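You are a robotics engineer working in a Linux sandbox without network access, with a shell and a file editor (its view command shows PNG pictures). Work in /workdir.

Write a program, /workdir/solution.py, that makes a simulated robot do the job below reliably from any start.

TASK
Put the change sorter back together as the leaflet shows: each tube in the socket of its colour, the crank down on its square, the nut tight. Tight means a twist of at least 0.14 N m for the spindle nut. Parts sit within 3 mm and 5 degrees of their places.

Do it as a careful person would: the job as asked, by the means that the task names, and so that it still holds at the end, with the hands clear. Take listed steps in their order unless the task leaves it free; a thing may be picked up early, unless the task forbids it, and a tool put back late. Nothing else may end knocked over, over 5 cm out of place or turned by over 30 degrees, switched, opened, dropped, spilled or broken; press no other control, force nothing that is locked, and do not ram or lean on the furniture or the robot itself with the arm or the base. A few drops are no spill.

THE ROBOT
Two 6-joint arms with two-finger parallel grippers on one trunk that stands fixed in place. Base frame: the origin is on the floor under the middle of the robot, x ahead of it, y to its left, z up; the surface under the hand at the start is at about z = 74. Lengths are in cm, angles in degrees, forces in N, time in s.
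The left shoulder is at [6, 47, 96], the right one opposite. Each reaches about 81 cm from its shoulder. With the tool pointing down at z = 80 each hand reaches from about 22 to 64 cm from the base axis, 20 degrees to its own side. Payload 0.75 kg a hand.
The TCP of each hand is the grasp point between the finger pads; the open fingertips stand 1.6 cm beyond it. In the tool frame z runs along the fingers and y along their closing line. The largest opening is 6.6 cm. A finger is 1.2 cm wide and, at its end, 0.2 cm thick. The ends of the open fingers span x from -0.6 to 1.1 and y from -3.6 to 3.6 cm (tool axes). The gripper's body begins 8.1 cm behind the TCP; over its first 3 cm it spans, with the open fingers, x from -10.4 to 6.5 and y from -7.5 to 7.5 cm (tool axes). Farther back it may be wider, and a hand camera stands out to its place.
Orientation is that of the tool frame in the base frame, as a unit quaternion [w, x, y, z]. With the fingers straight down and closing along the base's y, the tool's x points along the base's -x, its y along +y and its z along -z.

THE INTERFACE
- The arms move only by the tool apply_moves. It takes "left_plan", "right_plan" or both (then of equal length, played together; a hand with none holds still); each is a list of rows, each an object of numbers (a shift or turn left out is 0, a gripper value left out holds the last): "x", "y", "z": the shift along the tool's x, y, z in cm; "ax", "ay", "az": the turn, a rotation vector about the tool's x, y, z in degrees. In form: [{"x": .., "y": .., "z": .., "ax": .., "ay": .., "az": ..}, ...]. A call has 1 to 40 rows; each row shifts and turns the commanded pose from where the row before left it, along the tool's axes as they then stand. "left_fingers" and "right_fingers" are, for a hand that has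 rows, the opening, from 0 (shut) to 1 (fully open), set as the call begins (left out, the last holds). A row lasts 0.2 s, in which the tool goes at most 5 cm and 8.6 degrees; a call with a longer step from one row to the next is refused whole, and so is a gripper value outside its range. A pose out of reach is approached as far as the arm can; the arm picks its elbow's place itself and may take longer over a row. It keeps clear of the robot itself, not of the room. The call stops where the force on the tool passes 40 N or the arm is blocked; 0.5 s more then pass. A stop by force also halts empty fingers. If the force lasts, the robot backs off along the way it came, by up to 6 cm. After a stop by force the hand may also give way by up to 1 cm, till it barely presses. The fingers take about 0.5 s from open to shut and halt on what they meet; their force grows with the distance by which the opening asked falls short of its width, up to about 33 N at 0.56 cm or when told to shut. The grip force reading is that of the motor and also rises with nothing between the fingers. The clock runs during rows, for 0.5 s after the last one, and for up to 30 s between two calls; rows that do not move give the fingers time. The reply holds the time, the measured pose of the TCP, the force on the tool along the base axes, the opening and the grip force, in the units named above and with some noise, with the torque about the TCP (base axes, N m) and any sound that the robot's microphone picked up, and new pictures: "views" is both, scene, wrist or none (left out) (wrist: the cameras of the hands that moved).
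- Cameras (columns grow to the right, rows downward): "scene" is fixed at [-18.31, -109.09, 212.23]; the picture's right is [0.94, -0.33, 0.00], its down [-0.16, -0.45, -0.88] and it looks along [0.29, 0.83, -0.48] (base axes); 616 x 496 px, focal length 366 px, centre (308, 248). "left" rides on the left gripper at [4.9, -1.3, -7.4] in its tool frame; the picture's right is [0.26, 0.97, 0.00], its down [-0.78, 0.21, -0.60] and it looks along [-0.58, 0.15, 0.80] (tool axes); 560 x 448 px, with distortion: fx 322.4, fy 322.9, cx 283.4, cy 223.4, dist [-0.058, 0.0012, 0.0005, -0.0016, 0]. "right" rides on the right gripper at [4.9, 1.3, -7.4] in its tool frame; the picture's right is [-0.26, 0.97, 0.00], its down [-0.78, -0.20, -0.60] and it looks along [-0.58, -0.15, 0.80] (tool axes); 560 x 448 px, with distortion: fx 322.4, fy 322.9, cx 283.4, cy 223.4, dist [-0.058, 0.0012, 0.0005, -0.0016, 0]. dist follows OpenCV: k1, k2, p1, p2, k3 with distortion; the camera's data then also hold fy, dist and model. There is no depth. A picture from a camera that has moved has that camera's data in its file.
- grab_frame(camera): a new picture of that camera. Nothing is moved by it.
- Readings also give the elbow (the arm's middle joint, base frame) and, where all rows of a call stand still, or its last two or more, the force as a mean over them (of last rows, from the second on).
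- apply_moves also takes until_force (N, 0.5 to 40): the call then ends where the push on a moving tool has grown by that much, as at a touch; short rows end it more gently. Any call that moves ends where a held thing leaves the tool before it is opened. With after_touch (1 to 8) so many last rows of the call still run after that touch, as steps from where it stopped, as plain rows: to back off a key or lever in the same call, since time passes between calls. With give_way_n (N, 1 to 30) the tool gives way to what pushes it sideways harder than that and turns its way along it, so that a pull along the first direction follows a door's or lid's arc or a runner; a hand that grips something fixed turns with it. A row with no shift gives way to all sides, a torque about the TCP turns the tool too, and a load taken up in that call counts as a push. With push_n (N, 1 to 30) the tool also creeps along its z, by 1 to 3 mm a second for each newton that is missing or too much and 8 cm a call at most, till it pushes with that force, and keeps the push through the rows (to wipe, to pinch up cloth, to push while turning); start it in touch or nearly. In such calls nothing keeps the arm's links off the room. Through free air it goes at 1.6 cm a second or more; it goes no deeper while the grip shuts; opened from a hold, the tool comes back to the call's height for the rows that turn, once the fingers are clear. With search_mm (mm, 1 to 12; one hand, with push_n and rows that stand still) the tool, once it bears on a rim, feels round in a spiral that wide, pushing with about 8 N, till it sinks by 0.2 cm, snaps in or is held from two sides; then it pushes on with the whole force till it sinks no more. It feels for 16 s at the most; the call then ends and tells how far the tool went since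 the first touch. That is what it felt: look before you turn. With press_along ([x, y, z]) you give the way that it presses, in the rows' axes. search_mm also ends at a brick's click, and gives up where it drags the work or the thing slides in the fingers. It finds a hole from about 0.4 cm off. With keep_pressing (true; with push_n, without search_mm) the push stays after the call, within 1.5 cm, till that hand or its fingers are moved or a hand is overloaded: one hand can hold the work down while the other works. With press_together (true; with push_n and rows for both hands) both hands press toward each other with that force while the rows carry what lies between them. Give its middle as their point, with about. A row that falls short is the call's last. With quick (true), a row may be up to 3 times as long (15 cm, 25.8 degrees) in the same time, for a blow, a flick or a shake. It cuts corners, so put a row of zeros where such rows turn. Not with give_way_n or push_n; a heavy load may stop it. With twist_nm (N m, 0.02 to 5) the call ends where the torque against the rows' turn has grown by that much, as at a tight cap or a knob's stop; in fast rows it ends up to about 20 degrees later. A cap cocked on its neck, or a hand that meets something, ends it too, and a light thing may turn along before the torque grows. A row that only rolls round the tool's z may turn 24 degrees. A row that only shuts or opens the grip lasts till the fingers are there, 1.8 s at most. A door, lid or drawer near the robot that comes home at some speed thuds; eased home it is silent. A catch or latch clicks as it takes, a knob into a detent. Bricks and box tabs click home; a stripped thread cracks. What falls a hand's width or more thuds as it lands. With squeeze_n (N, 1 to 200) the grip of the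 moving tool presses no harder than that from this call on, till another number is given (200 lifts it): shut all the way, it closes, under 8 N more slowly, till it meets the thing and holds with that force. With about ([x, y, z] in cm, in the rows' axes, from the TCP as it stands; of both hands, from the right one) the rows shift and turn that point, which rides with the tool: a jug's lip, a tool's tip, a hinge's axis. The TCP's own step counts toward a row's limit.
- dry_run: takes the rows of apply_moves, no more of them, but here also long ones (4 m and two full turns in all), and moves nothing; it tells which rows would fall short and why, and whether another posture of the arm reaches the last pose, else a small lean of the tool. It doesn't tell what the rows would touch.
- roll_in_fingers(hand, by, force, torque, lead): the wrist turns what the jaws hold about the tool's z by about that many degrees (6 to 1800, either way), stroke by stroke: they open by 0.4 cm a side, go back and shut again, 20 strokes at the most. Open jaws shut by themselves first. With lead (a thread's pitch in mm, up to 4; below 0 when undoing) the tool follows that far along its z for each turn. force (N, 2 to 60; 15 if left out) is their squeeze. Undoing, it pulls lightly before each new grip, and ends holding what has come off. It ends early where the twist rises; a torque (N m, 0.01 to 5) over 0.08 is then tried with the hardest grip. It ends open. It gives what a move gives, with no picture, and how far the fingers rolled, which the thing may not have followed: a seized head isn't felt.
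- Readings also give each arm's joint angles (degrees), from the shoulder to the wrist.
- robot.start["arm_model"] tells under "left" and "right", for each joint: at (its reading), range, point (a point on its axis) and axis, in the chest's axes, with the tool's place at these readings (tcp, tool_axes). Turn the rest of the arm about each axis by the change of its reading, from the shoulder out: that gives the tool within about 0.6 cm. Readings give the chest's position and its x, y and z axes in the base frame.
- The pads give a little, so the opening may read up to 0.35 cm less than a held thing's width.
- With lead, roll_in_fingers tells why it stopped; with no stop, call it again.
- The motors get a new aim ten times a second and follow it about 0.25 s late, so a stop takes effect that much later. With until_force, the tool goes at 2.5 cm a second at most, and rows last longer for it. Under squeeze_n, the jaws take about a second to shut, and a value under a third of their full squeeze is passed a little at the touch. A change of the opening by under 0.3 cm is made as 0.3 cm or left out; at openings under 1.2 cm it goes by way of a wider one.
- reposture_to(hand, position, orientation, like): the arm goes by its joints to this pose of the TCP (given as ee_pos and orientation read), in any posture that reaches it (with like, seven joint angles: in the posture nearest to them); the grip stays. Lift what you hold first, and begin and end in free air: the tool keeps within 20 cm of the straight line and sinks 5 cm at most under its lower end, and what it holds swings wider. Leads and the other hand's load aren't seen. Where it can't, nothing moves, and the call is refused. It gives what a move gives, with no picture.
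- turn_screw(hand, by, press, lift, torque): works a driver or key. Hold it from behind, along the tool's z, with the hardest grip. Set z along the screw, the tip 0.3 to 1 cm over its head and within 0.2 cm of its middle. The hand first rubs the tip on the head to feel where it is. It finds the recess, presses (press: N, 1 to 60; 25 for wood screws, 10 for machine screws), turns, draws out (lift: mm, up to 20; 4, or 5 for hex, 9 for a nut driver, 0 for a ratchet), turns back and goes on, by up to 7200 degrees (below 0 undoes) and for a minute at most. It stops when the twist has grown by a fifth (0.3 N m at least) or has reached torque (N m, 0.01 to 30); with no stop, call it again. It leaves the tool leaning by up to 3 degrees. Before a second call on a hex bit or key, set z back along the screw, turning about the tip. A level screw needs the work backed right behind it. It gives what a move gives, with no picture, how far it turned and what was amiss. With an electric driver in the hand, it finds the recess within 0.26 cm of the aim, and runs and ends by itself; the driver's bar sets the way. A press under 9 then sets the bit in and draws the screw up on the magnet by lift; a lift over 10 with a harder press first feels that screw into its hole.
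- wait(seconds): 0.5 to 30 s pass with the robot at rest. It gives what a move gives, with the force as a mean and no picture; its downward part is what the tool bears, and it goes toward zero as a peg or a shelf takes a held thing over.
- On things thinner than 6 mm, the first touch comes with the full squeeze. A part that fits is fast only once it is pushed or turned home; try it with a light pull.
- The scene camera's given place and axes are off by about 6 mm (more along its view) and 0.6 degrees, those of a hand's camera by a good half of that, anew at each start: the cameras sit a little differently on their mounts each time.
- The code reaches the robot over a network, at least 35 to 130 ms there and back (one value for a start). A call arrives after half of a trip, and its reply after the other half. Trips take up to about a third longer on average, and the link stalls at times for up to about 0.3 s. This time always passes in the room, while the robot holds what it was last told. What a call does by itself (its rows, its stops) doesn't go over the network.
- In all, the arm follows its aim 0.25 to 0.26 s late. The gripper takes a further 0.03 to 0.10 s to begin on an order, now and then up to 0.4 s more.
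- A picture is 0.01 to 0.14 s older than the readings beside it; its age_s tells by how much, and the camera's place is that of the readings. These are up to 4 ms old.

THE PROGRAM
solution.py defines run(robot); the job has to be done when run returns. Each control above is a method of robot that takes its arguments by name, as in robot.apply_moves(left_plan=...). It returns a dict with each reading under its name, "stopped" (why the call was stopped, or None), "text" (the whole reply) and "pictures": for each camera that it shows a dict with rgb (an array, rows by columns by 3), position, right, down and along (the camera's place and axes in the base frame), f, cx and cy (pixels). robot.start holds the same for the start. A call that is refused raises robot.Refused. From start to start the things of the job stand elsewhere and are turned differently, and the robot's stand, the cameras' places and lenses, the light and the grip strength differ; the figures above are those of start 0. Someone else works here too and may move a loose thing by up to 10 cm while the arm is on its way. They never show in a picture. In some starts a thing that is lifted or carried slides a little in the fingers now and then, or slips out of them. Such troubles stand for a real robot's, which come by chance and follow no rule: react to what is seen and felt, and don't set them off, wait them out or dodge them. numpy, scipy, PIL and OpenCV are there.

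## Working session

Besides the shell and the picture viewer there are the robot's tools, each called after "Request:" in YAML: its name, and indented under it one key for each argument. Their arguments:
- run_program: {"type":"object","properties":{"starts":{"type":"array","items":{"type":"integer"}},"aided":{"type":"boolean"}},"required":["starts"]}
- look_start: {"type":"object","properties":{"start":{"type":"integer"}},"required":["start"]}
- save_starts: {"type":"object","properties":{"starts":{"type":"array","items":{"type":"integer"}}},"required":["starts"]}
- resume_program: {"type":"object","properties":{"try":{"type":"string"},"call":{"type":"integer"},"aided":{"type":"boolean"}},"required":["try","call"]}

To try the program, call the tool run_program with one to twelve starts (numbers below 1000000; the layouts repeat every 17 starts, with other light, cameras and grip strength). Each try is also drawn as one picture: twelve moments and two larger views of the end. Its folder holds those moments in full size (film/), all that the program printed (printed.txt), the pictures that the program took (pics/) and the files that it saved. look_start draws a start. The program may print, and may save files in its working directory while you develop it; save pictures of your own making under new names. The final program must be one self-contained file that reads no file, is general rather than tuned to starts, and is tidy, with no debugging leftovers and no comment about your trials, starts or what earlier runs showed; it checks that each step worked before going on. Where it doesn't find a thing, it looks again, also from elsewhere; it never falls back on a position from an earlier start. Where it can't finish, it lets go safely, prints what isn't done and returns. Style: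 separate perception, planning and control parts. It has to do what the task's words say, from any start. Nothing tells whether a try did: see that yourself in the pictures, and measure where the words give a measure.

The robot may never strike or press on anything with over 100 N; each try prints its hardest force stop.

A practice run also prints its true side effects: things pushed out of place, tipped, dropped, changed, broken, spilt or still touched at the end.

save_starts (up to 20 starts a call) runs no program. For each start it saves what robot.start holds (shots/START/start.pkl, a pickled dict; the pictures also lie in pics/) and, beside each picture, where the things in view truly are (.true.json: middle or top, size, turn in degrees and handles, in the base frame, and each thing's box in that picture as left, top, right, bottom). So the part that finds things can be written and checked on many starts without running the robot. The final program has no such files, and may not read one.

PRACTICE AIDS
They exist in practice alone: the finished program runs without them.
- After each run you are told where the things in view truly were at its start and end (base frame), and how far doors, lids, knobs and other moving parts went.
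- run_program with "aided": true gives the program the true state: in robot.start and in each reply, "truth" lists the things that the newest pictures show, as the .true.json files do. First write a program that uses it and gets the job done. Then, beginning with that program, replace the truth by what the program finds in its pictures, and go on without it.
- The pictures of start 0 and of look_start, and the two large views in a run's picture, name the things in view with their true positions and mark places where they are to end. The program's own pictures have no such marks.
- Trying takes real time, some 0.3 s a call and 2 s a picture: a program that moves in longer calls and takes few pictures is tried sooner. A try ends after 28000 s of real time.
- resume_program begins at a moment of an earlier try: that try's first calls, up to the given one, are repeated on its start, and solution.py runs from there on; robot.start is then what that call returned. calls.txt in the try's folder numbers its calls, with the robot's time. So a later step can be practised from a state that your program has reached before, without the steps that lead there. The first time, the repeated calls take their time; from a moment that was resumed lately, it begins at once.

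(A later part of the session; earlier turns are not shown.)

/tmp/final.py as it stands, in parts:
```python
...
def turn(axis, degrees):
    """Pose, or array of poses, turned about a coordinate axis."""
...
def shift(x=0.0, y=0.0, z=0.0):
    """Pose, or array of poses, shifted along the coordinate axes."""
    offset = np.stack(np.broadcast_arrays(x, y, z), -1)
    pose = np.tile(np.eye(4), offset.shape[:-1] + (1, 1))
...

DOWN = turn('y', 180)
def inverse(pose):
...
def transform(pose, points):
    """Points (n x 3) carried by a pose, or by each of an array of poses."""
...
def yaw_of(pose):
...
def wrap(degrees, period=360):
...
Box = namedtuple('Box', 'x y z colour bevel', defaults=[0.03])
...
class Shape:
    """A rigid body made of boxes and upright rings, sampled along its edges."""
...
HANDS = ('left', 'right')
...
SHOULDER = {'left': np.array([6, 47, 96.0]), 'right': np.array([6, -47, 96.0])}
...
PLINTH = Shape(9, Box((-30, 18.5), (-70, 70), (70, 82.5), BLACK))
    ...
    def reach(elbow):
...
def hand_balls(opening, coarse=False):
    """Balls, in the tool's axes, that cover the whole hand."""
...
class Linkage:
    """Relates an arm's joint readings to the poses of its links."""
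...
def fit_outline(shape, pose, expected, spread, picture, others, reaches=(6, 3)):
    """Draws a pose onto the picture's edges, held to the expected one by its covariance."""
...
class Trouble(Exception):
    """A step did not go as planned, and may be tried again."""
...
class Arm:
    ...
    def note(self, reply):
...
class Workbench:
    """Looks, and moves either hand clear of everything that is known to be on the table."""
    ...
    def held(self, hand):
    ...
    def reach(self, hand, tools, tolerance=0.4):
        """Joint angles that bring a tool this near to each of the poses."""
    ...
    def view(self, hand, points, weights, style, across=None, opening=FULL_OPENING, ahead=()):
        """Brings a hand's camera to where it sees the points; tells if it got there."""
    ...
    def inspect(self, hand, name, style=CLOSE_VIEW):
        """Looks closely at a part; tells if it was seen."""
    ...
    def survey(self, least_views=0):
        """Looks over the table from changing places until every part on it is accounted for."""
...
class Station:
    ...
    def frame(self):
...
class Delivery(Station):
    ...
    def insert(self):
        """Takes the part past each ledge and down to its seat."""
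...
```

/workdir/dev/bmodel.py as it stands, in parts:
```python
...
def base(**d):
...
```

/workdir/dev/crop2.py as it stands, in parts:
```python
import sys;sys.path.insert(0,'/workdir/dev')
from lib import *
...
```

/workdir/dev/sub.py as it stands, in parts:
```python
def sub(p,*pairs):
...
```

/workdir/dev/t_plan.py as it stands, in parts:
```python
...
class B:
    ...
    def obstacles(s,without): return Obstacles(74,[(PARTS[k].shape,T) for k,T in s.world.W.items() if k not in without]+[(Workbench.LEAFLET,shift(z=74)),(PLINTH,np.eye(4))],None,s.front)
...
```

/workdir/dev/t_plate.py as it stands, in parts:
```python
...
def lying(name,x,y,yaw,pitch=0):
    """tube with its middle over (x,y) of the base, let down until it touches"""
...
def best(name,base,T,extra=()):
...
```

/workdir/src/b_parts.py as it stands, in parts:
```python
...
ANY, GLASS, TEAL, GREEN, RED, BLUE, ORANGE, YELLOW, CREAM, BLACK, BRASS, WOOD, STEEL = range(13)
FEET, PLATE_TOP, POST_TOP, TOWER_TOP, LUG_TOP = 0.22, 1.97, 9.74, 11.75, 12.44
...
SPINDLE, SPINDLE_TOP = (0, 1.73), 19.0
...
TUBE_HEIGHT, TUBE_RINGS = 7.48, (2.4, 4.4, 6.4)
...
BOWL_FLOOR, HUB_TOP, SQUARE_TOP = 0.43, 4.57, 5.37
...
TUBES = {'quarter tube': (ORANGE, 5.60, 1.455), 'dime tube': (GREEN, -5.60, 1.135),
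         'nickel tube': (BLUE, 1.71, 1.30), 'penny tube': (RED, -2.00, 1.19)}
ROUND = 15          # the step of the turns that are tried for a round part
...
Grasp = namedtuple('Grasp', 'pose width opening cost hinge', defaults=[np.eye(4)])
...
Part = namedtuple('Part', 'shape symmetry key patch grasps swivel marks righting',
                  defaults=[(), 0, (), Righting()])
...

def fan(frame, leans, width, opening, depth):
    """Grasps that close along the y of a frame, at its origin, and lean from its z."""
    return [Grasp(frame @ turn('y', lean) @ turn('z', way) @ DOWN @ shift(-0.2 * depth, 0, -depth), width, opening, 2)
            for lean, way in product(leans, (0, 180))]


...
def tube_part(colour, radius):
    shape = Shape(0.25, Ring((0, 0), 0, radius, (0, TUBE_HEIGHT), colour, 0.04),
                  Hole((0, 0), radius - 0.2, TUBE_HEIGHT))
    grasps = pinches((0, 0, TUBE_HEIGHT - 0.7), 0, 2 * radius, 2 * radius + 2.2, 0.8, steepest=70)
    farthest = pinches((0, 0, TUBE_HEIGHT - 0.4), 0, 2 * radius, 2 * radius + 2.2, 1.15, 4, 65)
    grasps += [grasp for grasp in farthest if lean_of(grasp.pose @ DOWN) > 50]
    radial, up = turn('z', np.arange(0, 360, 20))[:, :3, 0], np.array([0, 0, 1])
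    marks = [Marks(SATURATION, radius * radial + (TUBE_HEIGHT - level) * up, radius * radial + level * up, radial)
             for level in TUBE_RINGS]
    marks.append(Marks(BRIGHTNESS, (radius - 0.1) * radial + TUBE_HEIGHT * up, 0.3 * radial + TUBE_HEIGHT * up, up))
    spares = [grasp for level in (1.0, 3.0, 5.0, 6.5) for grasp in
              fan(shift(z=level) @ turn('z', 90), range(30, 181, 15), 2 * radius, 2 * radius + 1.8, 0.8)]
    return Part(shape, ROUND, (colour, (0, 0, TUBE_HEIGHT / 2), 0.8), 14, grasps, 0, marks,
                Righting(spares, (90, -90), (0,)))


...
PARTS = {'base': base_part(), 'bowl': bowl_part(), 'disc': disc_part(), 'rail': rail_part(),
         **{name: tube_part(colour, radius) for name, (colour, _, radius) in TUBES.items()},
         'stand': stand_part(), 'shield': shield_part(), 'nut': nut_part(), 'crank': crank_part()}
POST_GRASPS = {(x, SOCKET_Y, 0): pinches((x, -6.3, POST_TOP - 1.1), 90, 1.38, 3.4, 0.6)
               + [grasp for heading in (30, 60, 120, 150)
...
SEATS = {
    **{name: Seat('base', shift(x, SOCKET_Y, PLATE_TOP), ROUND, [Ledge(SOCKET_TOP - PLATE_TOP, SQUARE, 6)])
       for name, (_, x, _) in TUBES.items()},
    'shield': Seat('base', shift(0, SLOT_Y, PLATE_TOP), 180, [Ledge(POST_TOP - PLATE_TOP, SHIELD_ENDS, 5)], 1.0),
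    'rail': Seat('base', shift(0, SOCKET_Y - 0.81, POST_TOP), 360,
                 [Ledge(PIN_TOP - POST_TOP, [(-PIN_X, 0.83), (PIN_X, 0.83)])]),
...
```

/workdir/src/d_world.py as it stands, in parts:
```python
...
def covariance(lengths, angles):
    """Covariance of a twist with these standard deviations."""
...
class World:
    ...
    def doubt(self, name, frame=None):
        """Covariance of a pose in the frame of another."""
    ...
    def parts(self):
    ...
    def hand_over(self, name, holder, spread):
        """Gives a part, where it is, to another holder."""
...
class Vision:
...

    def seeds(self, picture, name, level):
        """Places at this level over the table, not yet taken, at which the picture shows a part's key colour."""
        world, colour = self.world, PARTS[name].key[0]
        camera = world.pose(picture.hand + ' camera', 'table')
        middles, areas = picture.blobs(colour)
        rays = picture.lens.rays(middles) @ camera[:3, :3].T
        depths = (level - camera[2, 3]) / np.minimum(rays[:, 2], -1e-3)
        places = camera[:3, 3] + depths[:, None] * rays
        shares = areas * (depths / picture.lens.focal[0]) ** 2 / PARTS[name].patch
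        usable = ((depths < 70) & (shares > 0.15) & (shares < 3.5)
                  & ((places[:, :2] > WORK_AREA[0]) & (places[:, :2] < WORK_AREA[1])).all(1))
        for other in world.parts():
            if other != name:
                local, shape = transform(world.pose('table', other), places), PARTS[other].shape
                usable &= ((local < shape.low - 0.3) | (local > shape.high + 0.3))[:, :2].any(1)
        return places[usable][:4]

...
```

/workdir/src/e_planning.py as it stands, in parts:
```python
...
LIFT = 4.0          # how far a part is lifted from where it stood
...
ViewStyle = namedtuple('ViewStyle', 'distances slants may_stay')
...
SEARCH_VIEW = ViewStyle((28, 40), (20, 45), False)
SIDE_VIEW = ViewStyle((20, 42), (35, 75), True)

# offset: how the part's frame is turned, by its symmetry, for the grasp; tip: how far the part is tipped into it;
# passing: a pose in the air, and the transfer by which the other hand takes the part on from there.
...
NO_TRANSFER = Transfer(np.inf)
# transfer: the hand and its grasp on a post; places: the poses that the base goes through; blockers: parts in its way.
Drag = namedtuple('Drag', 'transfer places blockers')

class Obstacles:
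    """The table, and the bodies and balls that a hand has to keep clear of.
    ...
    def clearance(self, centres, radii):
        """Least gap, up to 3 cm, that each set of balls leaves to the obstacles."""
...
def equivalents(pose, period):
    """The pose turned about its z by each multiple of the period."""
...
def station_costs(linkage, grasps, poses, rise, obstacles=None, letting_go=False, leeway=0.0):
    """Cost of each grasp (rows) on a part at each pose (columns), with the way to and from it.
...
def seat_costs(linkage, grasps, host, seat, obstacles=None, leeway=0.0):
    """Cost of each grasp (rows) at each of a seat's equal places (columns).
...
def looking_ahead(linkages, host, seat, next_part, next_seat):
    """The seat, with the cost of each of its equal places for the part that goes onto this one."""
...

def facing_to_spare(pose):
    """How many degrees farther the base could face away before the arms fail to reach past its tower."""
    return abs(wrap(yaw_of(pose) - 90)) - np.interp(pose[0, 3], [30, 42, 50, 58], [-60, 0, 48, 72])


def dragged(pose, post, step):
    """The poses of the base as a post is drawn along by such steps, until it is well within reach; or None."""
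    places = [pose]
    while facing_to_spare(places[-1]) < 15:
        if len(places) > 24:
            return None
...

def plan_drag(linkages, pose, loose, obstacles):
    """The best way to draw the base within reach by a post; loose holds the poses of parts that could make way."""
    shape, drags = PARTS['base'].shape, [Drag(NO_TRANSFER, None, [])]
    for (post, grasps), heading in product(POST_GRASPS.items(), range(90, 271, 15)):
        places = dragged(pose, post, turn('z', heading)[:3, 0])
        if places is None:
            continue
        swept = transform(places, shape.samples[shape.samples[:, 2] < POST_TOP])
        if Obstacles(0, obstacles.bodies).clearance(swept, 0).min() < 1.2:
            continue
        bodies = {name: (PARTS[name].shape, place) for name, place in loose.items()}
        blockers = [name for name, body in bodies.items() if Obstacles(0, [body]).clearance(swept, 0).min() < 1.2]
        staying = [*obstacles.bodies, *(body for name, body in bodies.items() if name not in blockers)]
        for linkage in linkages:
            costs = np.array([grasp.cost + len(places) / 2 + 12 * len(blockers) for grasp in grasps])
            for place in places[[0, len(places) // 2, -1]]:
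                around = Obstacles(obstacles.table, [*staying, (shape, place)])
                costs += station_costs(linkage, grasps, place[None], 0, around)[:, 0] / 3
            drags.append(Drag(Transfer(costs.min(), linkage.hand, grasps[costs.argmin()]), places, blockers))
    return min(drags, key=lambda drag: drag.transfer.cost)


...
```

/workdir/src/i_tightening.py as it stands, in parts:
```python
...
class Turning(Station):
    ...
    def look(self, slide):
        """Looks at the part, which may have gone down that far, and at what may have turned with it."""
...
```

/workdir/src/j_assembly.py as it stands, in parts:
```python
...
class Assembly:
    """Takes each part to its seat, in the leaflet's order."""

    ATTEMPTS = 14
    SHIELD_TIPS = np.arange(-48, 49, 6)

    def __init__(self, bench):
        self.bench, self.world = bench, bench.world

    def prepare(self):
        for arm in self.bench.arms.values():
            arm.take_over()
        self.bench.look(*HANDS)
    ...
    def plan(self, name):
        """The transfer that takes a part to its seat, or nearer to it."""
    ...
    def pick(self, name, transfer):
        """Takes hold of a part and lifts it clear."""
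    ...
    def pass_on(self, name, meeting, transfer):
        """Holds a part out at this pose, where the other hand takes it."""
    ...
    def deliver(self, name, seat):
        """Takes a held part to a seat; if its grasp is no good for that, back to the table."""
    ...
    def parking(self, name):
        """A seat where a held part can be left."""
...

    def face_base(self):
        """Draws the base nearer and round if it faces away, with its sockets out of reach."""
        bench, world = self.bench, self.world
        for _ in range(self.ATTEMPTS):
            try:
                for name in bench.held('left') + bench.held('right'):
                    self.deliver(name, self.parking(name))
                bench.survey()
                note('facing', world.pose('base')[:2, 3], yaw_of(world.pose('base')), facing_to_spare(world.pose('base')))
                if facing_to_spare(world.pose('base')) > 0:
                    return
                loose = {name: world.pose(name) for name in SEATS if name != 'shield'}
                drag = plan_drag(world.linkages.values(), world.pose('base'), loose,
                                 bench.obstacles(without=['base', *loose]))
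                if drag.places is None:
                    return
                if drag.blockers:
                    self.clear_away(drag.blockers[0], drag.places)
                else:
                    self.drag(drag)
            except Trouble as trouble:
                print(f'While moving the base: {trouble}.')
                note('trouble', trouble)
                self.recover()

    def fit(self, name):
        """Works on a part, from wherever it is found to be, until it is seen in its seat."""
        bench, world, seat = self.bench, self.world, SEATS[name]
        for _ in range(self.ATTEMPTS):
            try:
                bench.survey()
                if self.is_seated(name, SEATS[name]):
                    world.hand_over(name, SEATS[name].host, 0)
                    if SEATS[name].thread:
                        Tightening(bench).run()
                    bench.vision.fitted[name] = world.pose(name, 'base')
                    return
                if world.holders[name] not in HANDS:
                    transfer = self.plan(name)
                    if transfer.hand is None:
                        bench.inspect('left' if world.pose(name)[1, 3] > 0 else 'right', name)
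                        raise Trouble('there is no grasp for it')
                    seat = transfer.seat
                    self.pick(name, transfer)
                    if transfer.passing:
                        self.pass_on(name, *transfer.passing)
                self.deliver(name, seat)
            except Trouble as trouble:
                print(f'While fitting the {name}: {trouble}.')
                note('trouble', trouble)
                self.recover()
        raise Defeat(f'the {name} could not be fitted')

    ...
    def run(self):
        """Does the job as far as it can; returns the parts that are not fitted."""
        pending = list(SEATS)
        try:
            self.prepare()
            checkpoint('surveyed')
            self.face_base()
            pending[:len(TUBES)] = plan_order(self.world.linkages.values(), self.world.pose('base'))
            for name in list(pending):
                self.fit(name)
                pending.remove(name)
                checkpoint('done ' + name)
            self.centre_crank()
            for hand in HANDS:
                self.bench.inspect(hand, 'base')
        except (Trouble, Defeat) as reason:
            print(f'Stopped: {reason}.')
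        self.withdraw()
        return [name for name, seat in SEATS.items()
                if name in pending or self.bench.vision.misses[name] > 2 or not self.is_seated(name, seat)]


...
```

```bash
cd /workdir; cat > dev/t_map2.py <<'E'
from lib import *
LK=[Linkage(h) for h in HANDS]
def costs(T):
    W={'base':T};out=[]
    for n,seat in SEATS.items():
        ob=Obstacles(74,[(PARTS[k].shape,U) for k,U in W.items()]+[(Workbench.LEAFLET,shift(z=74)),(PLINTH,np.eye(4))])
        if n=='disc': seat=looking_ahead(LK,T,seat,PARTS['crank'],SEATS['crank'])
        c=np.array([(seat_costs(L,PARTS[n].grasps,W[seat.host],seat,ob)[0]+np.array([g.cost for g in PARTS[n].grasps])[:,None]).min(0) for L in LK]).min(0)
        out.append(c.min());W[n]=equivalents(W[seat.host]@seat.pose,seat.turns)[c.argmin()]
    return np.array(out)
if __name__=='__main__':
  for x,y in eval(sys.argv[1]):
    for yaw in eval(sys.argv[2]):
        T=shift(x,y,74)@turn('z',yaw);sp=(T@shift(*SPINDLE))[:2,3];d=min(np.linalg.norm(sp-SHOULDER[h][:2]) for h in HANDS)
        print(x,y,yaw,'d %.1f face %.0f'%(d,facing_to_spare(T)),costs(T).round(),flush=True)
E
python3 dev/t_map2.py "[(56,0),(58,0),(60,0),(62,0),(62,8),(65,12),(62,-8),(64,20)]" "[-90,-120,180,0]" > v/m1.txt &
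python3 dev/t_map2.py "[(28,0),(28,12),(30,20),(36,23),(45,22),(33,-14),(45,-15)]" "[-90,180,0,97]" > v/m2.txt; wait; cat v/m1.txt v/m2.txt
```

```text
56 0 -90 d 69.9 face 114 [ 2.  3.  3.  5.  4.  2.  4.  4.  5. 22.]
56 0 -120 d 69.1 face 84 [ 2.  5.  3.  4.  5.  3.  4.  4.  5. 22.]
56 0 180 d 67.4 face 24 [ 2.  5.  6.  8.  5.  2.  3.  3.  4. 21.]
56 0 0 d 67.4 face 24 [ 6.  3.  3.  5.  3.  2.  3.  3.  4. 21.]
58 0 -90 d 71.4 face 108 [ 3.  4.  3.  5.  4.  3.  4.  5.  5. 24.]
58 0 -120 d 70.6 face 78 [ 3.  5.  3.  5.  5.  3.  4.  4.  5. 22.]
58 0 180 d 68.9 face 18 [ 3.  5.  7. 12.  5.  3.  4.  4.  5. 22.]
58 0 0 d 68.9 face 18 [ 7.  3.  3.  6.  4.  3.  4.  4.  5. 22.]
60 0 -90 d 72.9 face 108 [ 4.  5.  3.  6.  5.  4.  5.  6.  6. 32.]
60 0 -120 d 72.2 face 78 [ 3.  6.  4.  5.  5.  3.  5.  6.  6. 26.]
60 0 180 d 70.5 face 18 [ 3.  6.  9. 13.  6.  3.  4.  4.  5. 26.]
60 0 0 d 70.5 face 18 [ 7.  4.  4.  6.  5.  3.  4.  4.  5. 26.]
62 0 -90 d 74.4 face 108 [ 5.  6.  4.  6.  7.  4.  9.  8.  8. 31.]
62 0 -120 d 73.7 face 78 [ 4.  7.  4.  5.  6.  4.  6.  7.  7. 32.]
62 0 180 d 72.0 face 18 [ 4.  7. 12. 15.  6.  4.  5.  5.  6. 32.]
62 0 0 d 72.0 face 18 [ 8.  6.  4.  6.  6.  4.  5.  5.  6. 32.]
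62 8 -90 d 69.7 face 108 [ 6.  3.  3.  5.  4.  3.  4.  4.  5. 20.]
62 8 -120 d 70.0 face 78 [ 6.  4.  3.  4. 10.  6.  4.  4.  5. 25.]
62 8 180 d 69.2 face 18 [ 2.  5.  8. 13.  4.  2.  4.  4.  5. 20.]
62 8 0 d 67.3 face 18 [inf  8. 12. 12. inf  7.  3.  3.  4. 21.]
65 12 -90 d 70.1 face 108 [ 6.  4.  3.  5.  4.  3.  4.  4.  5. 21.]
65 12 -120 d 70.3 face 78 [ 6.  4.  3.  4. inf inf  4.  4.  5. 25.]
65 12 180 d 69.5 face 18 [ 2. inf 10. 14.  4.  2.  4.  4.  5. 20.]
65 12 0 d 67.7 face 18 [inf  7. inf inf 10.  7.  3.  3.  4. 22.]
62 -8 -90 d 69.7 face 108 [ 3.  4.  5.  5.  5.  3.  4.  4.  5. 24.]
62 -8 -120 d 69.0 face 78 [ 2.  5.  6.  8.  4.  2.  4.  4.  5. 23.]
62 -8 180 d 67.3 face 18 [ 8. inf 12. inf inf  7.  3.  3.  4. 21.]
62 -8 0 d 69.2 face 18 [ 7.  2.  3.  5.  3.  2.  4.  4.  5. 24.]
64 20 -90 d 65.5 face 108 [ 5.  2.  3.  4.  2.  2.  3.  3.  4. 18.]
64 20 -120 d 65.7 face 78 [ 4.  4.  3.  4.  3.  2.  3.  3.  4. 18.]
64 20 180 d 64.7 face 18 [ 1.  4.  6. 13.  3.  2.  2.  3.  4. 16.]
64 20 0 d 63.3 face 18 [inf  2. inf 13.  5.  4.  2.  2.  3. 15.]
28 0 -90 d 52.7 face 240 [0. 0. 3. 3. 1. 1. 1. 1. 2. 9.]
28 0 180 d 50.3 face 150 [0. 1. 3. 3. 1. 0. 1. 1. 2. 7.]
28 0 0 d 50.3 face 150 [1. 0. 3. 3. 1. 0. 1. 1. 2. 7.]
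28 0 97 d 51.0 face 67 [1. 1. 4. 4. 2. 1. 1. 1. 2. 8.]
28 12 -90 d 42.3 face 240 [0. 0. 3. 3. 1. 0. 0. 0. 1. 6.]
28 12 180 d 42.8 face 150 [0. 0. 3. 3. 1. 0. 0. 0. 1. 6.]
28 12 0 d 39.9 face 150 [1. 0. 3. 4. 1. 1. 0. 0. 1. 5.]
28 12 97 d 40.6 face 67 [0. 1. 4. 3. 1. 0. 0. 0. 1. 5.]
30 20 -90 d 37.3 face 240 [0. 1. 4. 3. 1. 0. 0. 0. 1. 5.]
30 20 180 d 37.4 face 150 [1. 0. 3. 3. 1. 1. 0. 0. 1. 5.]
30 20 0 d 34.9 face 150 [0. 0. 3. 3. 1. 0. 0. 0. 1. 5.]
30 20 97 d 35.2 face 67 [0. 1. 3. 3. 1. 0. 0. 0. 1. 5.]
36 23 -90 d 39.8 face 210 [0. 1. 4. 3. 1. 0. 0. 0. 1. 5.]
36 23 180 d 39.5 face 120 [1. 0. 2. 3. 1. 0. 0. 0. 1. 5.]
36 23 0 d 37.4 face 120 [1. 0. 3. 3. 1. 0. 0. 0. 1. 5.]
36 23 97 d 37.2 face 37 [0. 1. 4. 3. 1. 0. 0. 0. 1. 5.]
45 22 -90 d 47.8 face 162 [0. 0. 4. 3. 1. 0. 0. 1. 2. 6.]
45 22 180 d 47.3 face 72 [0. 1. 3. 3. 1. 0. 0. 1. 2. 6.]
45 22 0 d 45.4 face 72 [1. 0. 3. 3. 1. 1. 0. 1. 2. 6.]
45 22 97 d 45.0 face -11 [1. 1. 5. 4. 1. 1. 0. 1. 2. 6.]
33 -14 -90 d 43.8 face 225 [0. 0. 2. 3. 1. 0. 0. 1. 1. 6.]
33 -14 180 d 41.3 face 135 [0. 1. 4. 4. 1. 1. 0. 0. 1. 5.]
33 -14 0 d 44.0 face 135 [0. 0. 4. 3. 1. 0. 0. 1. 1. 6.]
33 -14 97 d 41.4 face 52 [1. 0. 3. 3. 1. 1. 0. 0. 1. 5.]
45 -15 -90 d 51.8 face 162 [0. 1. 3. 3. 1. 0. 1. 1. 2. 8.]
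45 -15 180 d 49.4 face 72 [1. 2. 6. 6. 2. 1. 1. 1. 2. 7.]
45 -15 0 d 51.6 face 72 [1. 0. 3. 3. 1. 1. 1. 1. 2. 8.]
45 -15 97 d 49.0 face -11 [2. 1. 9. 5. 2. 2. 1. 1. 2. 7.]
```

```bash
cd /workdir; cat > dev/t_plate2.py <<'E'
from t_plate import *
for n in ('dime tube','quarter tube'):
  r=TUBES[n][2];p0=PARTS[n]
  for op,dp in ((1.8,0.8),(1.0,1.2),(1.0,1.4),(0.8,1.3)):
    sp=[g for level in (1.0,3.0,5.0,6.5) for g in fan(shift(z=level)@turn('z',90),range(30,181,15),2*r,2*r+op,dp)]
    PARTS[n]=p0._replace(grasps=[],righting=p0.righting._replace(grasps=sp))
    o=[]
    for gapx in (0.1,0.5,0.9,1.3,1.7,2.1,2.6):
        T=lying(n,-(3.38+r+gapx),2,90);o.append([int(min(best(n,shift(50,4,74)@turn('z',a),T),99)) for a in (-90,0)])
    print(n,op,dp,o,flush=True)
E
time python3 dev/t_plate2.py
```

```text
dime tube 1.8 0.8 [[99, 99], [99, 99], [99, 99], [99, 99], [99, 99], [99, 99], [99, 99]]
dime tube 1.0 1.2 [[99, 99], [99, 99], [99, 99], [99, 99], [99, 99], [3, 3], [3, 3]]
dime tube 1.0 1.4 [[99, 99], [99, 99], [4, 4], [4, 4], [4, 4], [3, 3], [2, 2]]
dime tube 0.8 1.3 [[99, 99], [99, 99], [99, 99], [99, 99], [99, 99], [3, 2], [2, 2]]
quarter tube 1.8 0.8 [[99, 99], [99, 99], [99, 99], [99, 99], [99, 99], [99, 99], [4, 4]]
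quarter tube 1.0 1.2 [[99, 99], [99, 99], [99, 99], [99, 99], [99, 99], [3, 3], [2, 2]]
quarter tube 1.0 1.4 [[99, 99], [4, 4], [3, 3], [3, 3], [3, 3], [3, 3], [2, 2]]
quarter tube 0.8 1.3 [[99, 99], [4, 4], [3, 3], [3, 3], [3, 3], [3, 2], [2, 2]]
real	0m46.143s
user	0m43.149s
sys	0m2.971s
```

```bash
cd /workdir; cat > /tmp/p1.py <<'E'
import sys;sys.path.insert(0,'/workdir/dev')
from sub import sub
sub('b_parts.py',
('''def fan(frame, leans, width, opening, depth):
    """Grasps that close along the y of a frame, at its origin, and lean from its z."""
    return [Grasp(frame @ turn('y', lean) @ turn('z', way) @ DOWN @ shift(-0.2 * depth, 0, -depth), width, opening, 2)
            for lean, way in product(leans, (0, 180))]
''','''def fan(frame, leans, width, opening, depth, cost=2.0):
    """Grasps that close along the y of a frame, at its origin, and lean from its z."""
    pad = DOWN @ shift(-0.2 * depth, 0, -depth)
    return [Grasp(frame @ turn('y', lean) @ turn('z', way) @ pad, width, opening, cost)
            for lean, way in product(leans, (0, 180))]
'''),
('''    return Part(shape, ROUND, (colour, (0, 0, TUBE_HEIGHT / 2), 0.8), 14, grasps, 0, marks,''',
'''    spares += [grasp for level in (2.5, 5.0) for grasp in
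               fan(shift(z=level) @ turn('z', 90), range(45, 136, 15), 2 * radius, 2 * radius + 1.0, 1.4, 7)]
    return Part(shape, ROUND, (colour, (0, 0, TUBE_HEIGHT / 2), 0.8), 14, grasps, 0, marks,'''),
('''POST_GRASPS = {''','''HUB_SQUARE = Shape(0.1, Box((-0.9, 0.9), (-0.9, 0.9), (HUB_TOP, SQUARE_TOP), STEEL))
POST_GRASPS = {'''))
sub('d_world.py',
('''    def seeds(self, picture, name, level):
        """Places at this level''','''    def find_square(self, picture):
        """Finds how the disc is turned on the spindle, by its square; tells if the picture leaves no doubt."""
        world, camera = self.world, picture.hand + ' camera'
        pose, spread = world.pose('disc', camera), world.doubt('disc', camera) + covariance(0.06, (0.3, 0.3, 2))
        others = self.others(picture, 'disc', pose)
        sightings = [fit_outline(HUB_SQUARE, guess, guess, spread, picture, others)
                     for guess in pose @ turn('z', np.arange(-45, 45, 6))]
        turns = [(seen.edges, yaw_of(inverse(pose) @ seen.pose)) for seen in sightings if seen and seen.shown > 0.6]
        edges, angle = max(turns, default=(0, 0))
        note('square', picture.hand, edges, angle, max([e for e, a in turns if abs(wrap(a - angle, 90)) > 7], default=0))
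        if edges < 0.5 or any(other > edges - 0.12 for other, yaw in turns if abs(wrap(yaw - angle, 90)) > 7):
            return False
        world.poses['disc'] = world.poses['disc'] @ turn('z', angle)
        return True

    def seeds(self, picture, name, level):
        """Places at this level'''))
sub('e_planning.py',
('''SIDE_VIEW = ViewStyle((20, 42), (35, 75), True)
''','''SIDE_VIEW = ViewStyle((20, 42), (35, 75), True)
NEAR_VIEW = ViewStyle((15, 21), (25, 50), True)
'''),
('''def facing_to_spare(pose):
    """How many degrees farther the base could face away before the arms fail to reach past its tower."""
    return abs(wrap(yaw_of(pose) - 90)) - np.interp(pose[0, 3], [30, 42, 50, 58], [-60, 0, 48, 72])


def dragged(pose, post, step):
    """The poses of the base as a post is drawn along by such steps, until it is well within reach; or None."""
    places = [pose]
    while facing_to_spare(places[-1]) < 15:
''','''def ease_of_seats(pose):
    """How easily the arms reach the seats of a base at this pose: below 0 if it is too far off or faces away."""
    facing = abs(wrap(yaw_of(pose) - 90)) - np.interp(pose[0, 3], [30, 42, 50, 58], [-60, 0, 48, 72])
    return min(facing / 15, (58.5 - pose[0, 3]) / 4)


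def ease_of_rider(linkages, part, pose, obstacles):
    """The same measure for a part that lies on the base, with its pose and the obstacles in the base's frame."""
    grasps = []
    for grasp in (*part.grasps, *part.righting.grasps):
        tools, balls = equivalents(pose, part.symmetry) @ grasp.pose, hand_balls(grasp.opening)
        room = obstacles.clearance(transform(tools, balls[:, :3]), balls[:, 3])
        grasps += [grasp._replace(pose=tool) for tool in tools[room > 0.12]]

    def ease(base):
        costs = [station_costs(linkage, grasps, base[None], LIFT).min() for linkage in linkages if grasps]
        return min(ease_of_seats(base) + 0.5, 2 - min(costs, default=np.inf) / 4)

    return ease


def dragged(pose, post, step, ease):
    """The poses of the base as a post is drawn along by such steps, until the ease reaches 1; or None."""
    places = [pose]
    while ease(places[-1]) < 1:
'''),
('''def plan_drag(linkages, pose, loose, obstacles):
    """The best way to draw the base within reach by a post; loose holds the poses of parts that could make way."""
    shape, drags = PARTS['base'].shape, [Drag(NO_TRANSFER, None, [])]
    for (post, grasps), heading in product(POST_GRASPS.items(), range(90, 271, 15)):
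        places = dragged(pose, post, turn('z', heading)[:3, 0])
        if places is None:
            continue
        swept = transform(places, shape.samples[shape.samples[:, 2] < POST_TOP])
        if Obstacles(0, obstacles.bodies).clearance(swept, 0).min() < 1.2:
            continue
        bodies = {name: (PARTS[name].shape, place) for name, place in loose.items()}
        blockers = [name for name, body in bodies.items() if Obstacles(0, [body]).clearance(swept, 0).min() < 1.2]
        staying = [*obstacles.bodies, *(body for name, body in bodies.items() if name not in blockers)]
        for linkage in linkages:
            costs = np.array([grasp.cost + len(places) / 2 + 12 * len(blockers) for grasp in grasps])
            for place in places[[0, len(places) // 2, -1]]:
                around = Obstacles(obstacles.table, [*staying, (shape, place)])
''','''def plan_drag(linkages, pose, ease, load, loose, obstacles):
    """The best way to draw the base within reach by a post.

    load holds the bodies that go along, in the base's frame, and loose, by name, those that could make way.
    """
    def is_in_way(body):
        gaps = Obstacles(0, [body]).clearance(transform(places, rim), 0)
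        return gaps.min() < min(gaps[0], 1.5) - 0.3

    rim = PARTS['base'].shape.samples[PARTS['base'].shape.samples[:, 2] < POST_TOP]
    drags = [Drag(NO_TRANSFER, None, [])]
    for (post, grasps), heading in product(POST_GRASPS.items(), range(90, 271, 15)):
        places = dragged(pose, post, turn('z', heading)[:3, 0], ease)
        if places is None or any(map(is_in_way, obstacles.bodies)):
            continue
        blockers = [name for name, body in loose.items() if is_in_way(body)]
        staying = [*obstacles.bodies, *(body for name, body in loose.items() if name not in blockers)]
        for linkage in linkages:
            costs = np.array([grasp.cost + len(places) / 2 + 12 * len(blockers) for grasp in grasps])
            for place in places[[0, len(places) // 2, -1]]:
                around = Obstacles(obstacles.table, [*staying, *((shape, place @ local) for shape, local in load)])
'''),
('''# transfer: the hand and its grasp on a post; places: the poses that the base goes through; blockers: parts in its way.
''','''# transfer: the hand and its grasp on a post; places: the poses that the base takes; blockers: the parts in its way.
'''))
sub('j_assembly.py',
('''    def face_base(self):
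        """Draws the base nearer and round if it faces away, with its sockets out of reach."""
        bench, world = self.bench, self.world
        for _ in range(self.ATTEMPTS):
            try:
                for name in bench.held('left') + bench.held('right'):
                    self.deliver(name, self.parking(name))
                bench.survey()
                note('facing', world.pose('base')[:2, 3], yaw_of(world.pose('base')), facing_to_spare(world.pose('base')))
                if facing_to_spare(world.pose('base')) > 0:
                    return
                loose = {name: world.pose(name) for name in SEATS if name != 'shield'}
                drag = plan_drag(world.linkages.values(), world.pose('base'), loose,
                                 bench.obstacles(without=['base', *loose]))
                if drag.places is None:
''','''    def load(self):
        """The base and the parts on it, by name, as bodies in its frame."""
        return {name: (PARTS[name].shape, self.world.pose(name, 'base')) for name in self.world.parts()
                if 'base' in (name, self.world.holders[name])}

    def move_base(self, ease):
        """Draws the base nearer and round if this measure of its pose is below 0."""
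        bench, world = self.bench, self.world
        for _ in range(self.ATTEMPTS):
            try:
                bench.survey()
                note('facing', world.pose('base')[:2, 3], yaw_of(world.pose('base')), ease(world.pose('base')))
                if ease(world.pose('base')) > 0:
                    return
                for name in bench.held('left') + bench.held('right'):
                    self.deliver(name, self.parking(name))
                bench.survey()
                load = self.load()
                loose = {name: (PARTS[name].shape, world.pose(name)) for name in SEATS if name not in (*load, 'shield')}
                drag = plan_drag(world.linkages.values(), world.pose('base'), ease, load.values(), loose,
                                 bench.obstacles(without=[*load, *loose]))
                if drag.places is None:
'''),
('''    def fit(self, name):
        """Works on a part, from wherever it is found to be, until it is seen in its seat."""
        bench, world, seat = self.bench, self.world, SEATS[name]
''','''    def bring_within_reach(self, name):
        """Looks again at a part that offers no grasp and, if it lies on the base, moves the base for it."""
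        bench, world, part = self.bench, self.world, PARTS[name]
        if not bench.inspect('left' if world.pose(name)[1, 3] > 0 else 'right', name):
            return
        middle = transform(world.pose(name, 'base'), part.shape.centre[None])[0]
        if (np.abs(middle) < PARTS['base'].shape.high).all() and 'rail' not in bench.vision.fitted:
            world.hand_over(name, 'base', 0)
            others = Obstacles(0, [body for other, body in self.load().items() if other != name])
            self.move_base(ease_of_rider(world.linkages.values(), part, world.pose(name, 'base'), others))

    def find_square(self):
        """Looks how the disc stands, since it turns freely on the spindle."""
        bench, world = self.bench, self.world
        points = transform(world.pose('disc'), HUB_SQUARE.samples)
        hands = sorted(HANDS, key=lambda hand: np.linalg.norm(world.pose(hand)[:3, 3] - points[0]))
        for hand, may_stay in zip([*hands[:1], *hands], (True, False, False)):
            if bench.view(hand, points, np.ones(len(points)), NEAR_VIEW._replace(may_stay=may_stay)):
                bench.look(hand)
                if bench.vision.find_square(bench.pictures[0]):
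                    return

    def fit(self, name):
        """Works on a part, from wherever it is found to be, until it is seen in its seat."""
        bench, world, seat, tries = self.bench, self.world, SEATS[name], 0
'''),
('''                if world.holders[name] not in HANDS:
                    transfer = self.plan(name)
                    if transfer.hand is None:
                        bench.inspect('left' if world.pose(name)[1, 3] > 0 else 'right', name)
                        raise Trouble('there is no grasp for it')
                    seat = transfer.seat
                    self.pick(name, transfer)
                    if transfer.passing:
                        self.pass_on(name, *transfer.passing)
                self.deliver(name, seat)
''','''                if name in TUBES:
                    self.move_base(ease_of_seats)
                if world.holders[name] not in HANDS:
                    if name == 'crank':
                        self.find_square()
                    transfer = self.plan(name)
                    if transfer.hand is None:
                        self.bring_within_reach(name)
                        raise Trouble('there was no grasp for it')
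                    seat, tries = transfer.seat, 0
                    self.pick(name, transfer)
                    if transfer.passing:
                        self.pass_on(name, *transfer.passing)
                tries += 1
                self.deliver(name, seat if tries <= self.TRIES_TO_A_GRASP else self.parking(name))
'''),
('''    ATTEMPTS = 14
''','''    ATTEMPTS, TRIES_TO_A_GRASP = 16, 3
'''),
('''            self.face_base()
''','''            self.move_base(ease_of_seats)
'''))
E
python3 /tmp/p1.py; cat dev/e24.py | tail -50; cat dev/t_plan.py; cat src/i_tightening.py
```

```text
def _fit(self,name):
    if 400<=_S<500 and name=='bowl': raise Defeat('enough')
    try: _fit0(self,name)
    except Defeat as e:
        note('DEFEAT',name,e)
        if not (100<=_S<300) or name in('bowl','disc','crank','nut'): raise
        _skip.add(name);self.bench.vision.searches.pop(name,None);self.bench.vision.last_poses.pop(name,None)
Assembly.fit=_fit
def _away(self,side,n,heading):
    b,w=self.bench,self.world;post=[p for p in POST_GRASPS if p[0]*side>0][0];grasps=POST_GRASPS[post];step=turn('z',heading)[:3,0];P=[w.pose('base')]
    for _ in range(n):
        lever=P[-1][:3,:3]@post;P.append(shift(*step)@about(P[-1][:3,3]+lever,turn('z',np.degrees(np.cross(lever,step)[2]/(121+lever@lever))))@P[-1])
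    ob=b.obstacles(without=['base']);T=[]
    for L in w.linkages.values():
        c=np.array([g.cost for g in grasps])+sum(station_costs(L,grasps,p[None],0,Obstacles(ob.table,[*ob.bodies,(PARTS['base'].shape,p)]))[:,0]/3 for p in (P[0],P[-1]))
        T.append(Transfer(c.min(),L.hand,grasps[c.argmin()]))
    self.drag(Drag(cheapest(T),np.array(P),[]))
_face0=Assembly.face_base
def _face(self):
    if 400<=_S<500:
        far,yaw,item={408:(50,90,None),425:(53,95,'nut'),442:(52,80,'nickel tube'),459:(55,90,None),476:(54,100,'crank'),493:(51,85,'penny tube')}[_S]
        for _ in range(12):
            try:
                self.bench.survey();T=self.world.pose('base');note('AWAY',T[:2,3],yaw_of(T))
                if T[0,3]>far-1: break
                _away(self,1 if yaw_of(T)>yaw else -1,int(min(9,3+(far-T[0,3])*1.3)),8)
            except Trouble as e: note('trouble',e);self.recover()
        if item:
            tr=plan_transfer(self.world.linkages.values(),PARTS[item],self.world.pose(item),self.world.pose('table'),Seat('table',shift(T[0,3]-14.5,T[1,3]-2),15),self.bench.obstacles(without=[item]))
            try: self.pick(item,tr);self.deliver(item,tr.seat)
            except Trouble as e: note('trouble',e);self.recover()
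        checkpoint('away')
    _face0(self)
    checkpoint('faced')
Assembly.face_base=_face
RESUME={341:('041_start341',185,['shield'],[]),346:('041_start346',61,['nickel tube'],[])}
def run(robot):
    try:
        if robot.start['clock']>5:
            r,n,todo,lost=RESUME[_S];_drops.clear()
            j=begin(robot,(r,n));j.bench.vision.searches={}
            for a in j.bench.arms.values(): a.take_over()
            j.recover()
            try:
                for n in todo: j.fit(n);checkpoint('done '+n)
            except (Trouble,Defeat) as e: note('TROUBLE',e)
            j.withdraw()
        else:
            j=begin(robot);note('drops',_drops);note('UNDONE',j.run())
    except Exception: note(_tb.format_exc())
from lib import *
# usage: t_plan.py shift seeds... : the planner on the layouts, the base moved by up to shift
LK=[Linkage(h) for h in HANDS]
class Wd:
    linkages=dict(zip(HANDS,LK))
    def pose(s,n): return s.W[n]
class B:
    random=np.random.default_rng(0);world=Wd()
    def obstacles(s,without): return Obstacles(74,[(PARTS[k].shape,T) for k,T in s.world.W.items() if k not in without]+[(Workbench.LEAFLET,shift(z=74)),(PLINTH,np.eye(4))],None,s.front)
def setup(s,mv):
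    W=layout(s);W.pop('leaflet',None);rng=np.random.default_rng(s);b=B();b.world.W=W
    b.front=min(transform(T,PARTS[n].shape.samples)[:,0].min() for n,T in W.items())
    for _ in range(200 if mv else 0):
        a=rng.uniform(0,7);r=rng.uniform(.6,1)*mv;T=shift(r*np.cos(a),r*np.sin(a))@W['base']@turn('z',rng.uniform(-10,10));P=transform(T,PARTS['base'].shape.samples)
        if Obstacles(0,b.obstacles(['base']).bodies).clearance(P,0)>1 and P[:,0].min()>b.front-2: W['base']=T;break
    return b,W,Assembly(b)
if __name__=='__main__':
  mv=float(sys.argv[1])
  for s in map(int,sys.argv[2:]):
    b,W,job=setup(s,mv);line='%2d (%.0f %.0f) f%.0f '%(s,*W['base'][:2,3],b.front);t0=time.time()
    for n,seat in SEATS.items():
        tag=''
        for k in range(4):
            p=job.plan(n)
            if p.hand is None or p.seat.host!='table': break
            tag+='R%s(%.0f,%.0f) '%(p.hand[0],*p.seat.pose[:2,3]);W[n]=shift(z=74)@p.seat.pose
        tg=equivalents(W[seat.host]@seat.pose,seat.turns);W[n]=tg[0 if p.hand is None or p.passing or p.seat.host=='table' else seat_costs(Linkage(p.hand),[p.grasp],W[seat.host],p.seat,b.obstacles([n]))[0].argmin()]
        if p.hand is None or p.seat.host=='table': line+='| %s %sNONE!!! '%(n[:3],tag);continue
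        line+='| %s %s%s%s %.0f '%(n[:3],tag,p.hand[0],'P' if p.passing else '',p.cost)
    print(line,'%.0fs'%(time.time()-t0),flush=True)


# =============================================================================
# Control: turning the nut and the crank
# =============================================================================

class Turning(Station):
    """A hand that turns a part about the spindle. Angles count clockwise from where its stroke starts."""

    OPENING, HEADROOM = 4.2, 0.1

    def tools(self, angles, lift=0.0):
        """Poses of the tool on the part, at these angles."""
        return self.tool_at(self.height() + self.HEADROOM + lift, turn('z', -np.asarray(angles)))

    def look(self, slide):
        """Looks at the part, which may have gone down that far, and at what may have turned with it."""
        self.world.loosen(self.name, covariance((0, 0, slide), 0))
        self.world.loosen('disc', covariance(0, (0, 0, 5)))
        self.world.loosen('base', on_table(0.2, 2))
        super().look(slide)
        if self.bench.vision.misses[self.name] >= 2:
            raise Trouble(f'the {self.name} is not on the spindle')

    def approach(self):
        """Brings the open fingers round the part."""
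        bench = self.bench
        bench.make_way(self.hand, self.ahead())
        if not bench.travel(self.hand, self.linkage.solve(self.tools(0) @ shift(z=-APPROACH)), self.OPENING):
            raise Trouble(f'no way to the {self.name}')
        self.watch()
        self.look(0.2)
        bench.glide(self.hand, self.tools(0) @ shift(z=-2.5))
        self.look(0.1)
        bench.glide(self.hand, self.tools(0), 0.8, learn=False)

    def take_hold(self, squeeze):
        """Shuts the fingers at the start of the stroke, until they are found to be on the part."""
        for _ in range(3):
            if gap(self.world.pose(self.hand), self.tools(0))[0] > 0.25:
                self.bench.glide(self.hand, self.tools(0), learn=False)
            self.arm.shut(squeeze)
            if -0.35 < self.arm.opening - self.grasp.width < 0.15:
                return
            note('missed', self.name, self.arm.opening)
            self.arm.set_fingers(self.OPENING)
            self.bench.glide(self.hand, self.tools(0, 1.5), 0.5)
            self.look(0.2)
        raise Trouble(f'the fingers miss the {self.name}')


class Centring(Turning):
    """Turns the crank by its knob to the middle of its play on the square."""

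    OPENING, SQUEEZE = 3.4, 6

    def __init__(self, bench):
        seat = Seat('base', bench.world.pose('crank', 'base'), 360, [Ledge(0)])
        super().__init__(bench, 'crank', seat, dict.fromkeys(HANDS, KNOB_GRASPS))
        if np.isinf(self.cost):
            raise Trouble('no hand can turn the crank')

    def turn_to(self, angle):
        """Swings the hand to this angle; returns the one at which the crank is then seen."""
        self.bench.glide(self.hand, self.tools(angle), 0.5, learn=False)
        self.look(0)
        note('crank', angle, -yaw_of(self.offset()))
        return -yaw_of(self.offset())

    def run(self):
        """Takes up the play, so that the disc turns along, and goes back by half of it."""
        self.approach()
        self.take_hold(self.SQUEEZE)
        angle, excess = 2 * CRANK_PLAY, CRANK_PLAY / 2
        middle = self.turn_to(angle) - excess
        for _ in range(3):
            if abs(excess) > 1.5:
                angle -= excess
                excess = self.turn_to(angle) - middle
        self.arm.set_fingers(self.OPENING)
        self.bench.back_off(self.hand)


class Tightening(Turning):
    """Turns the nut down in strokes. The pads slip on it, so that the squeeze limits the twist."""

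    LIGHT_SQUEEZE, FIRM_SQUEEZES = 3, (18, 20, 24, 24, HARDEST, HARDEST, HARDEST)
    WANTED_TWIST, LEAST_TWIST = 0.23, 0.18      # N m, over what the arm's friction gives
    ROUNDS = 40

    def __init__(self, bench):
        super().__init__(bench, 'nut', SEATS['nut'], dict.fromkeys(HANDS, PARTS['nut'].grasps))
        if np.isinf(self.cost):
            raise Defeat('no hand can turn the nut')
        self.stages = np.arange(8, min(self.span, 56) + 1, 8)
        self.idle_twist = None

    def remaining(self):
        """How far the nut still has to go down."""
        return self.height() + self.seat.thread

    def sweep(self, end, lift=0.0, **options):
        """Swings the hand about the spindle to this angle of the stroke; tells if nothing stopped it."""
        start = self.span / 2 - yaw_of(self.grip() @ inverse(self.tools(self.span / 2))
                                       @ self.world.pose(self.hand) @ inverse(self.grip()))
        step = np.interp(180 - lean_of(self.grip()), [0, 45], [7.5, 5])
        angles = np.linspace(start, end, int(abs(end - start) / step) + 2)[1:]
        path = self.bench.reach(self.hand, self.tools(angles, lift * (angles != end)))
        try:
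            self.arm.follow(path, **options)
        except Trouble:
            return False
        return True

    def swing_back(self):
        """Opens the fingers and takes them back to the start of the stroke."""
        self.arm.set_fingers(self.OPENING)
        if not self.sweep(0, 0.25):
            note('swing back stopped')
            self.look(0.2)
            self.sweep(0, 0.25)

    def run_down(self):
        """Gives the nut up to a turn with a light squeeze; tells if it is still free to go on.

        Near the end the strokes are short, since pads that slip far on a stopped nut roll off it.
        """
        before = self.remaining()
        span, wanted = (self.span, before - 0.07) if before > 0.14 else (min(self.span, 70), before + 0.08)
        advance = THREAD_PITCH * span / 360
        count = int(np.clip(wanted / advance, 2, 400 / span))
        for index in range(count):
            self.take_hold(self.LIGHT_SQUEEZE)
            held = self.sweep(span, learn=False, relax=False) and self.arm.opening > self.grasp.width - 0.35
            self.swing_back()
            note('stroke', held)
            if not held or (count - index) % 2:
                self.look(0.1)
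        return self.remaining() > 0.02 and before - self.remaining() > 0.3 * count * advance

    def feel_centre(self):
        """Takes it that a firm squeeze has drawn the nut midway between the pads."""
        held = self.world.pose('nut', self.hand)
        across = adjoint(held)[1]
        miss = transform(held, PARTS['nut'].shape.centre[None])[0, 1]
        note('centre', miss)
        self.world.loosen('base', on_table(0.1, 0.3))
        self.world.observe(self.hand, 'nut', shift(y=-miss) @ held, np.outer(across, across) / 0.04 ** 2)

    def twists(self, idle=0.0):
        """Turns the hand stage by stage until its twist is enough, and back; returns the twist at each stage."""
        twists = []
        for angle in self.stages:
            if max(twists, default=0) >= self.WANTED_TWIST or not self.sweep(angle, learn=False, relax=False):
                break
            twists.append(self.arm.twist() - idle)
        note('twists', np.array([*twists, 0, 0][:9] if len(twists) == 6 else twists), idle)
        self.swing_back()
        return twists or [0]

    def firm_stroke(self, squeeze):
        """One short stroke with a firm squeeze; returns the greatest twist that the nut took."""
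        if self.idle_twist is None:
            self.idle_twist = np.median(self.twists())
        self.take_hold(squeeze)
        self.feel_centre()
        twist = max(self.twists(self.idle_twist))
        self.look(0.15)
        if self.bench.vision.misses['base']:
            raise Trouble('the base has turned with the nut')
        return twist

    def run(self):
        """Runs the nut down with a light squeeze, and squeezes harder each time it goes no further."""
        self.approach()
        twists, free = [], True
        for _ in range(self.ROUNDS):
            if free:
                free = self.run_down()
            else:
                twists.append(self.firm_stroke(self.FIRM_SQUEEZES[len(twists)]))
                free = twists[-1] < self.LEAST_TWIST
                if free and self.remaining() > 0.1:
                    twists = []
            note('strokes', free, self.remaining(), np.array(twists))
            if sum(twist >= self.WANTED_TWIST for twist in twists) >= 2 or len(twists) == len(self.FIRM_SQUEEZES):
                break
        self.bench.back_off(self.hand)
        if self.remaining() > 0.2 or max(twists, default=0) < self.LEAST_TWIST:
            raise Trouble('the nut is not tight')
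```

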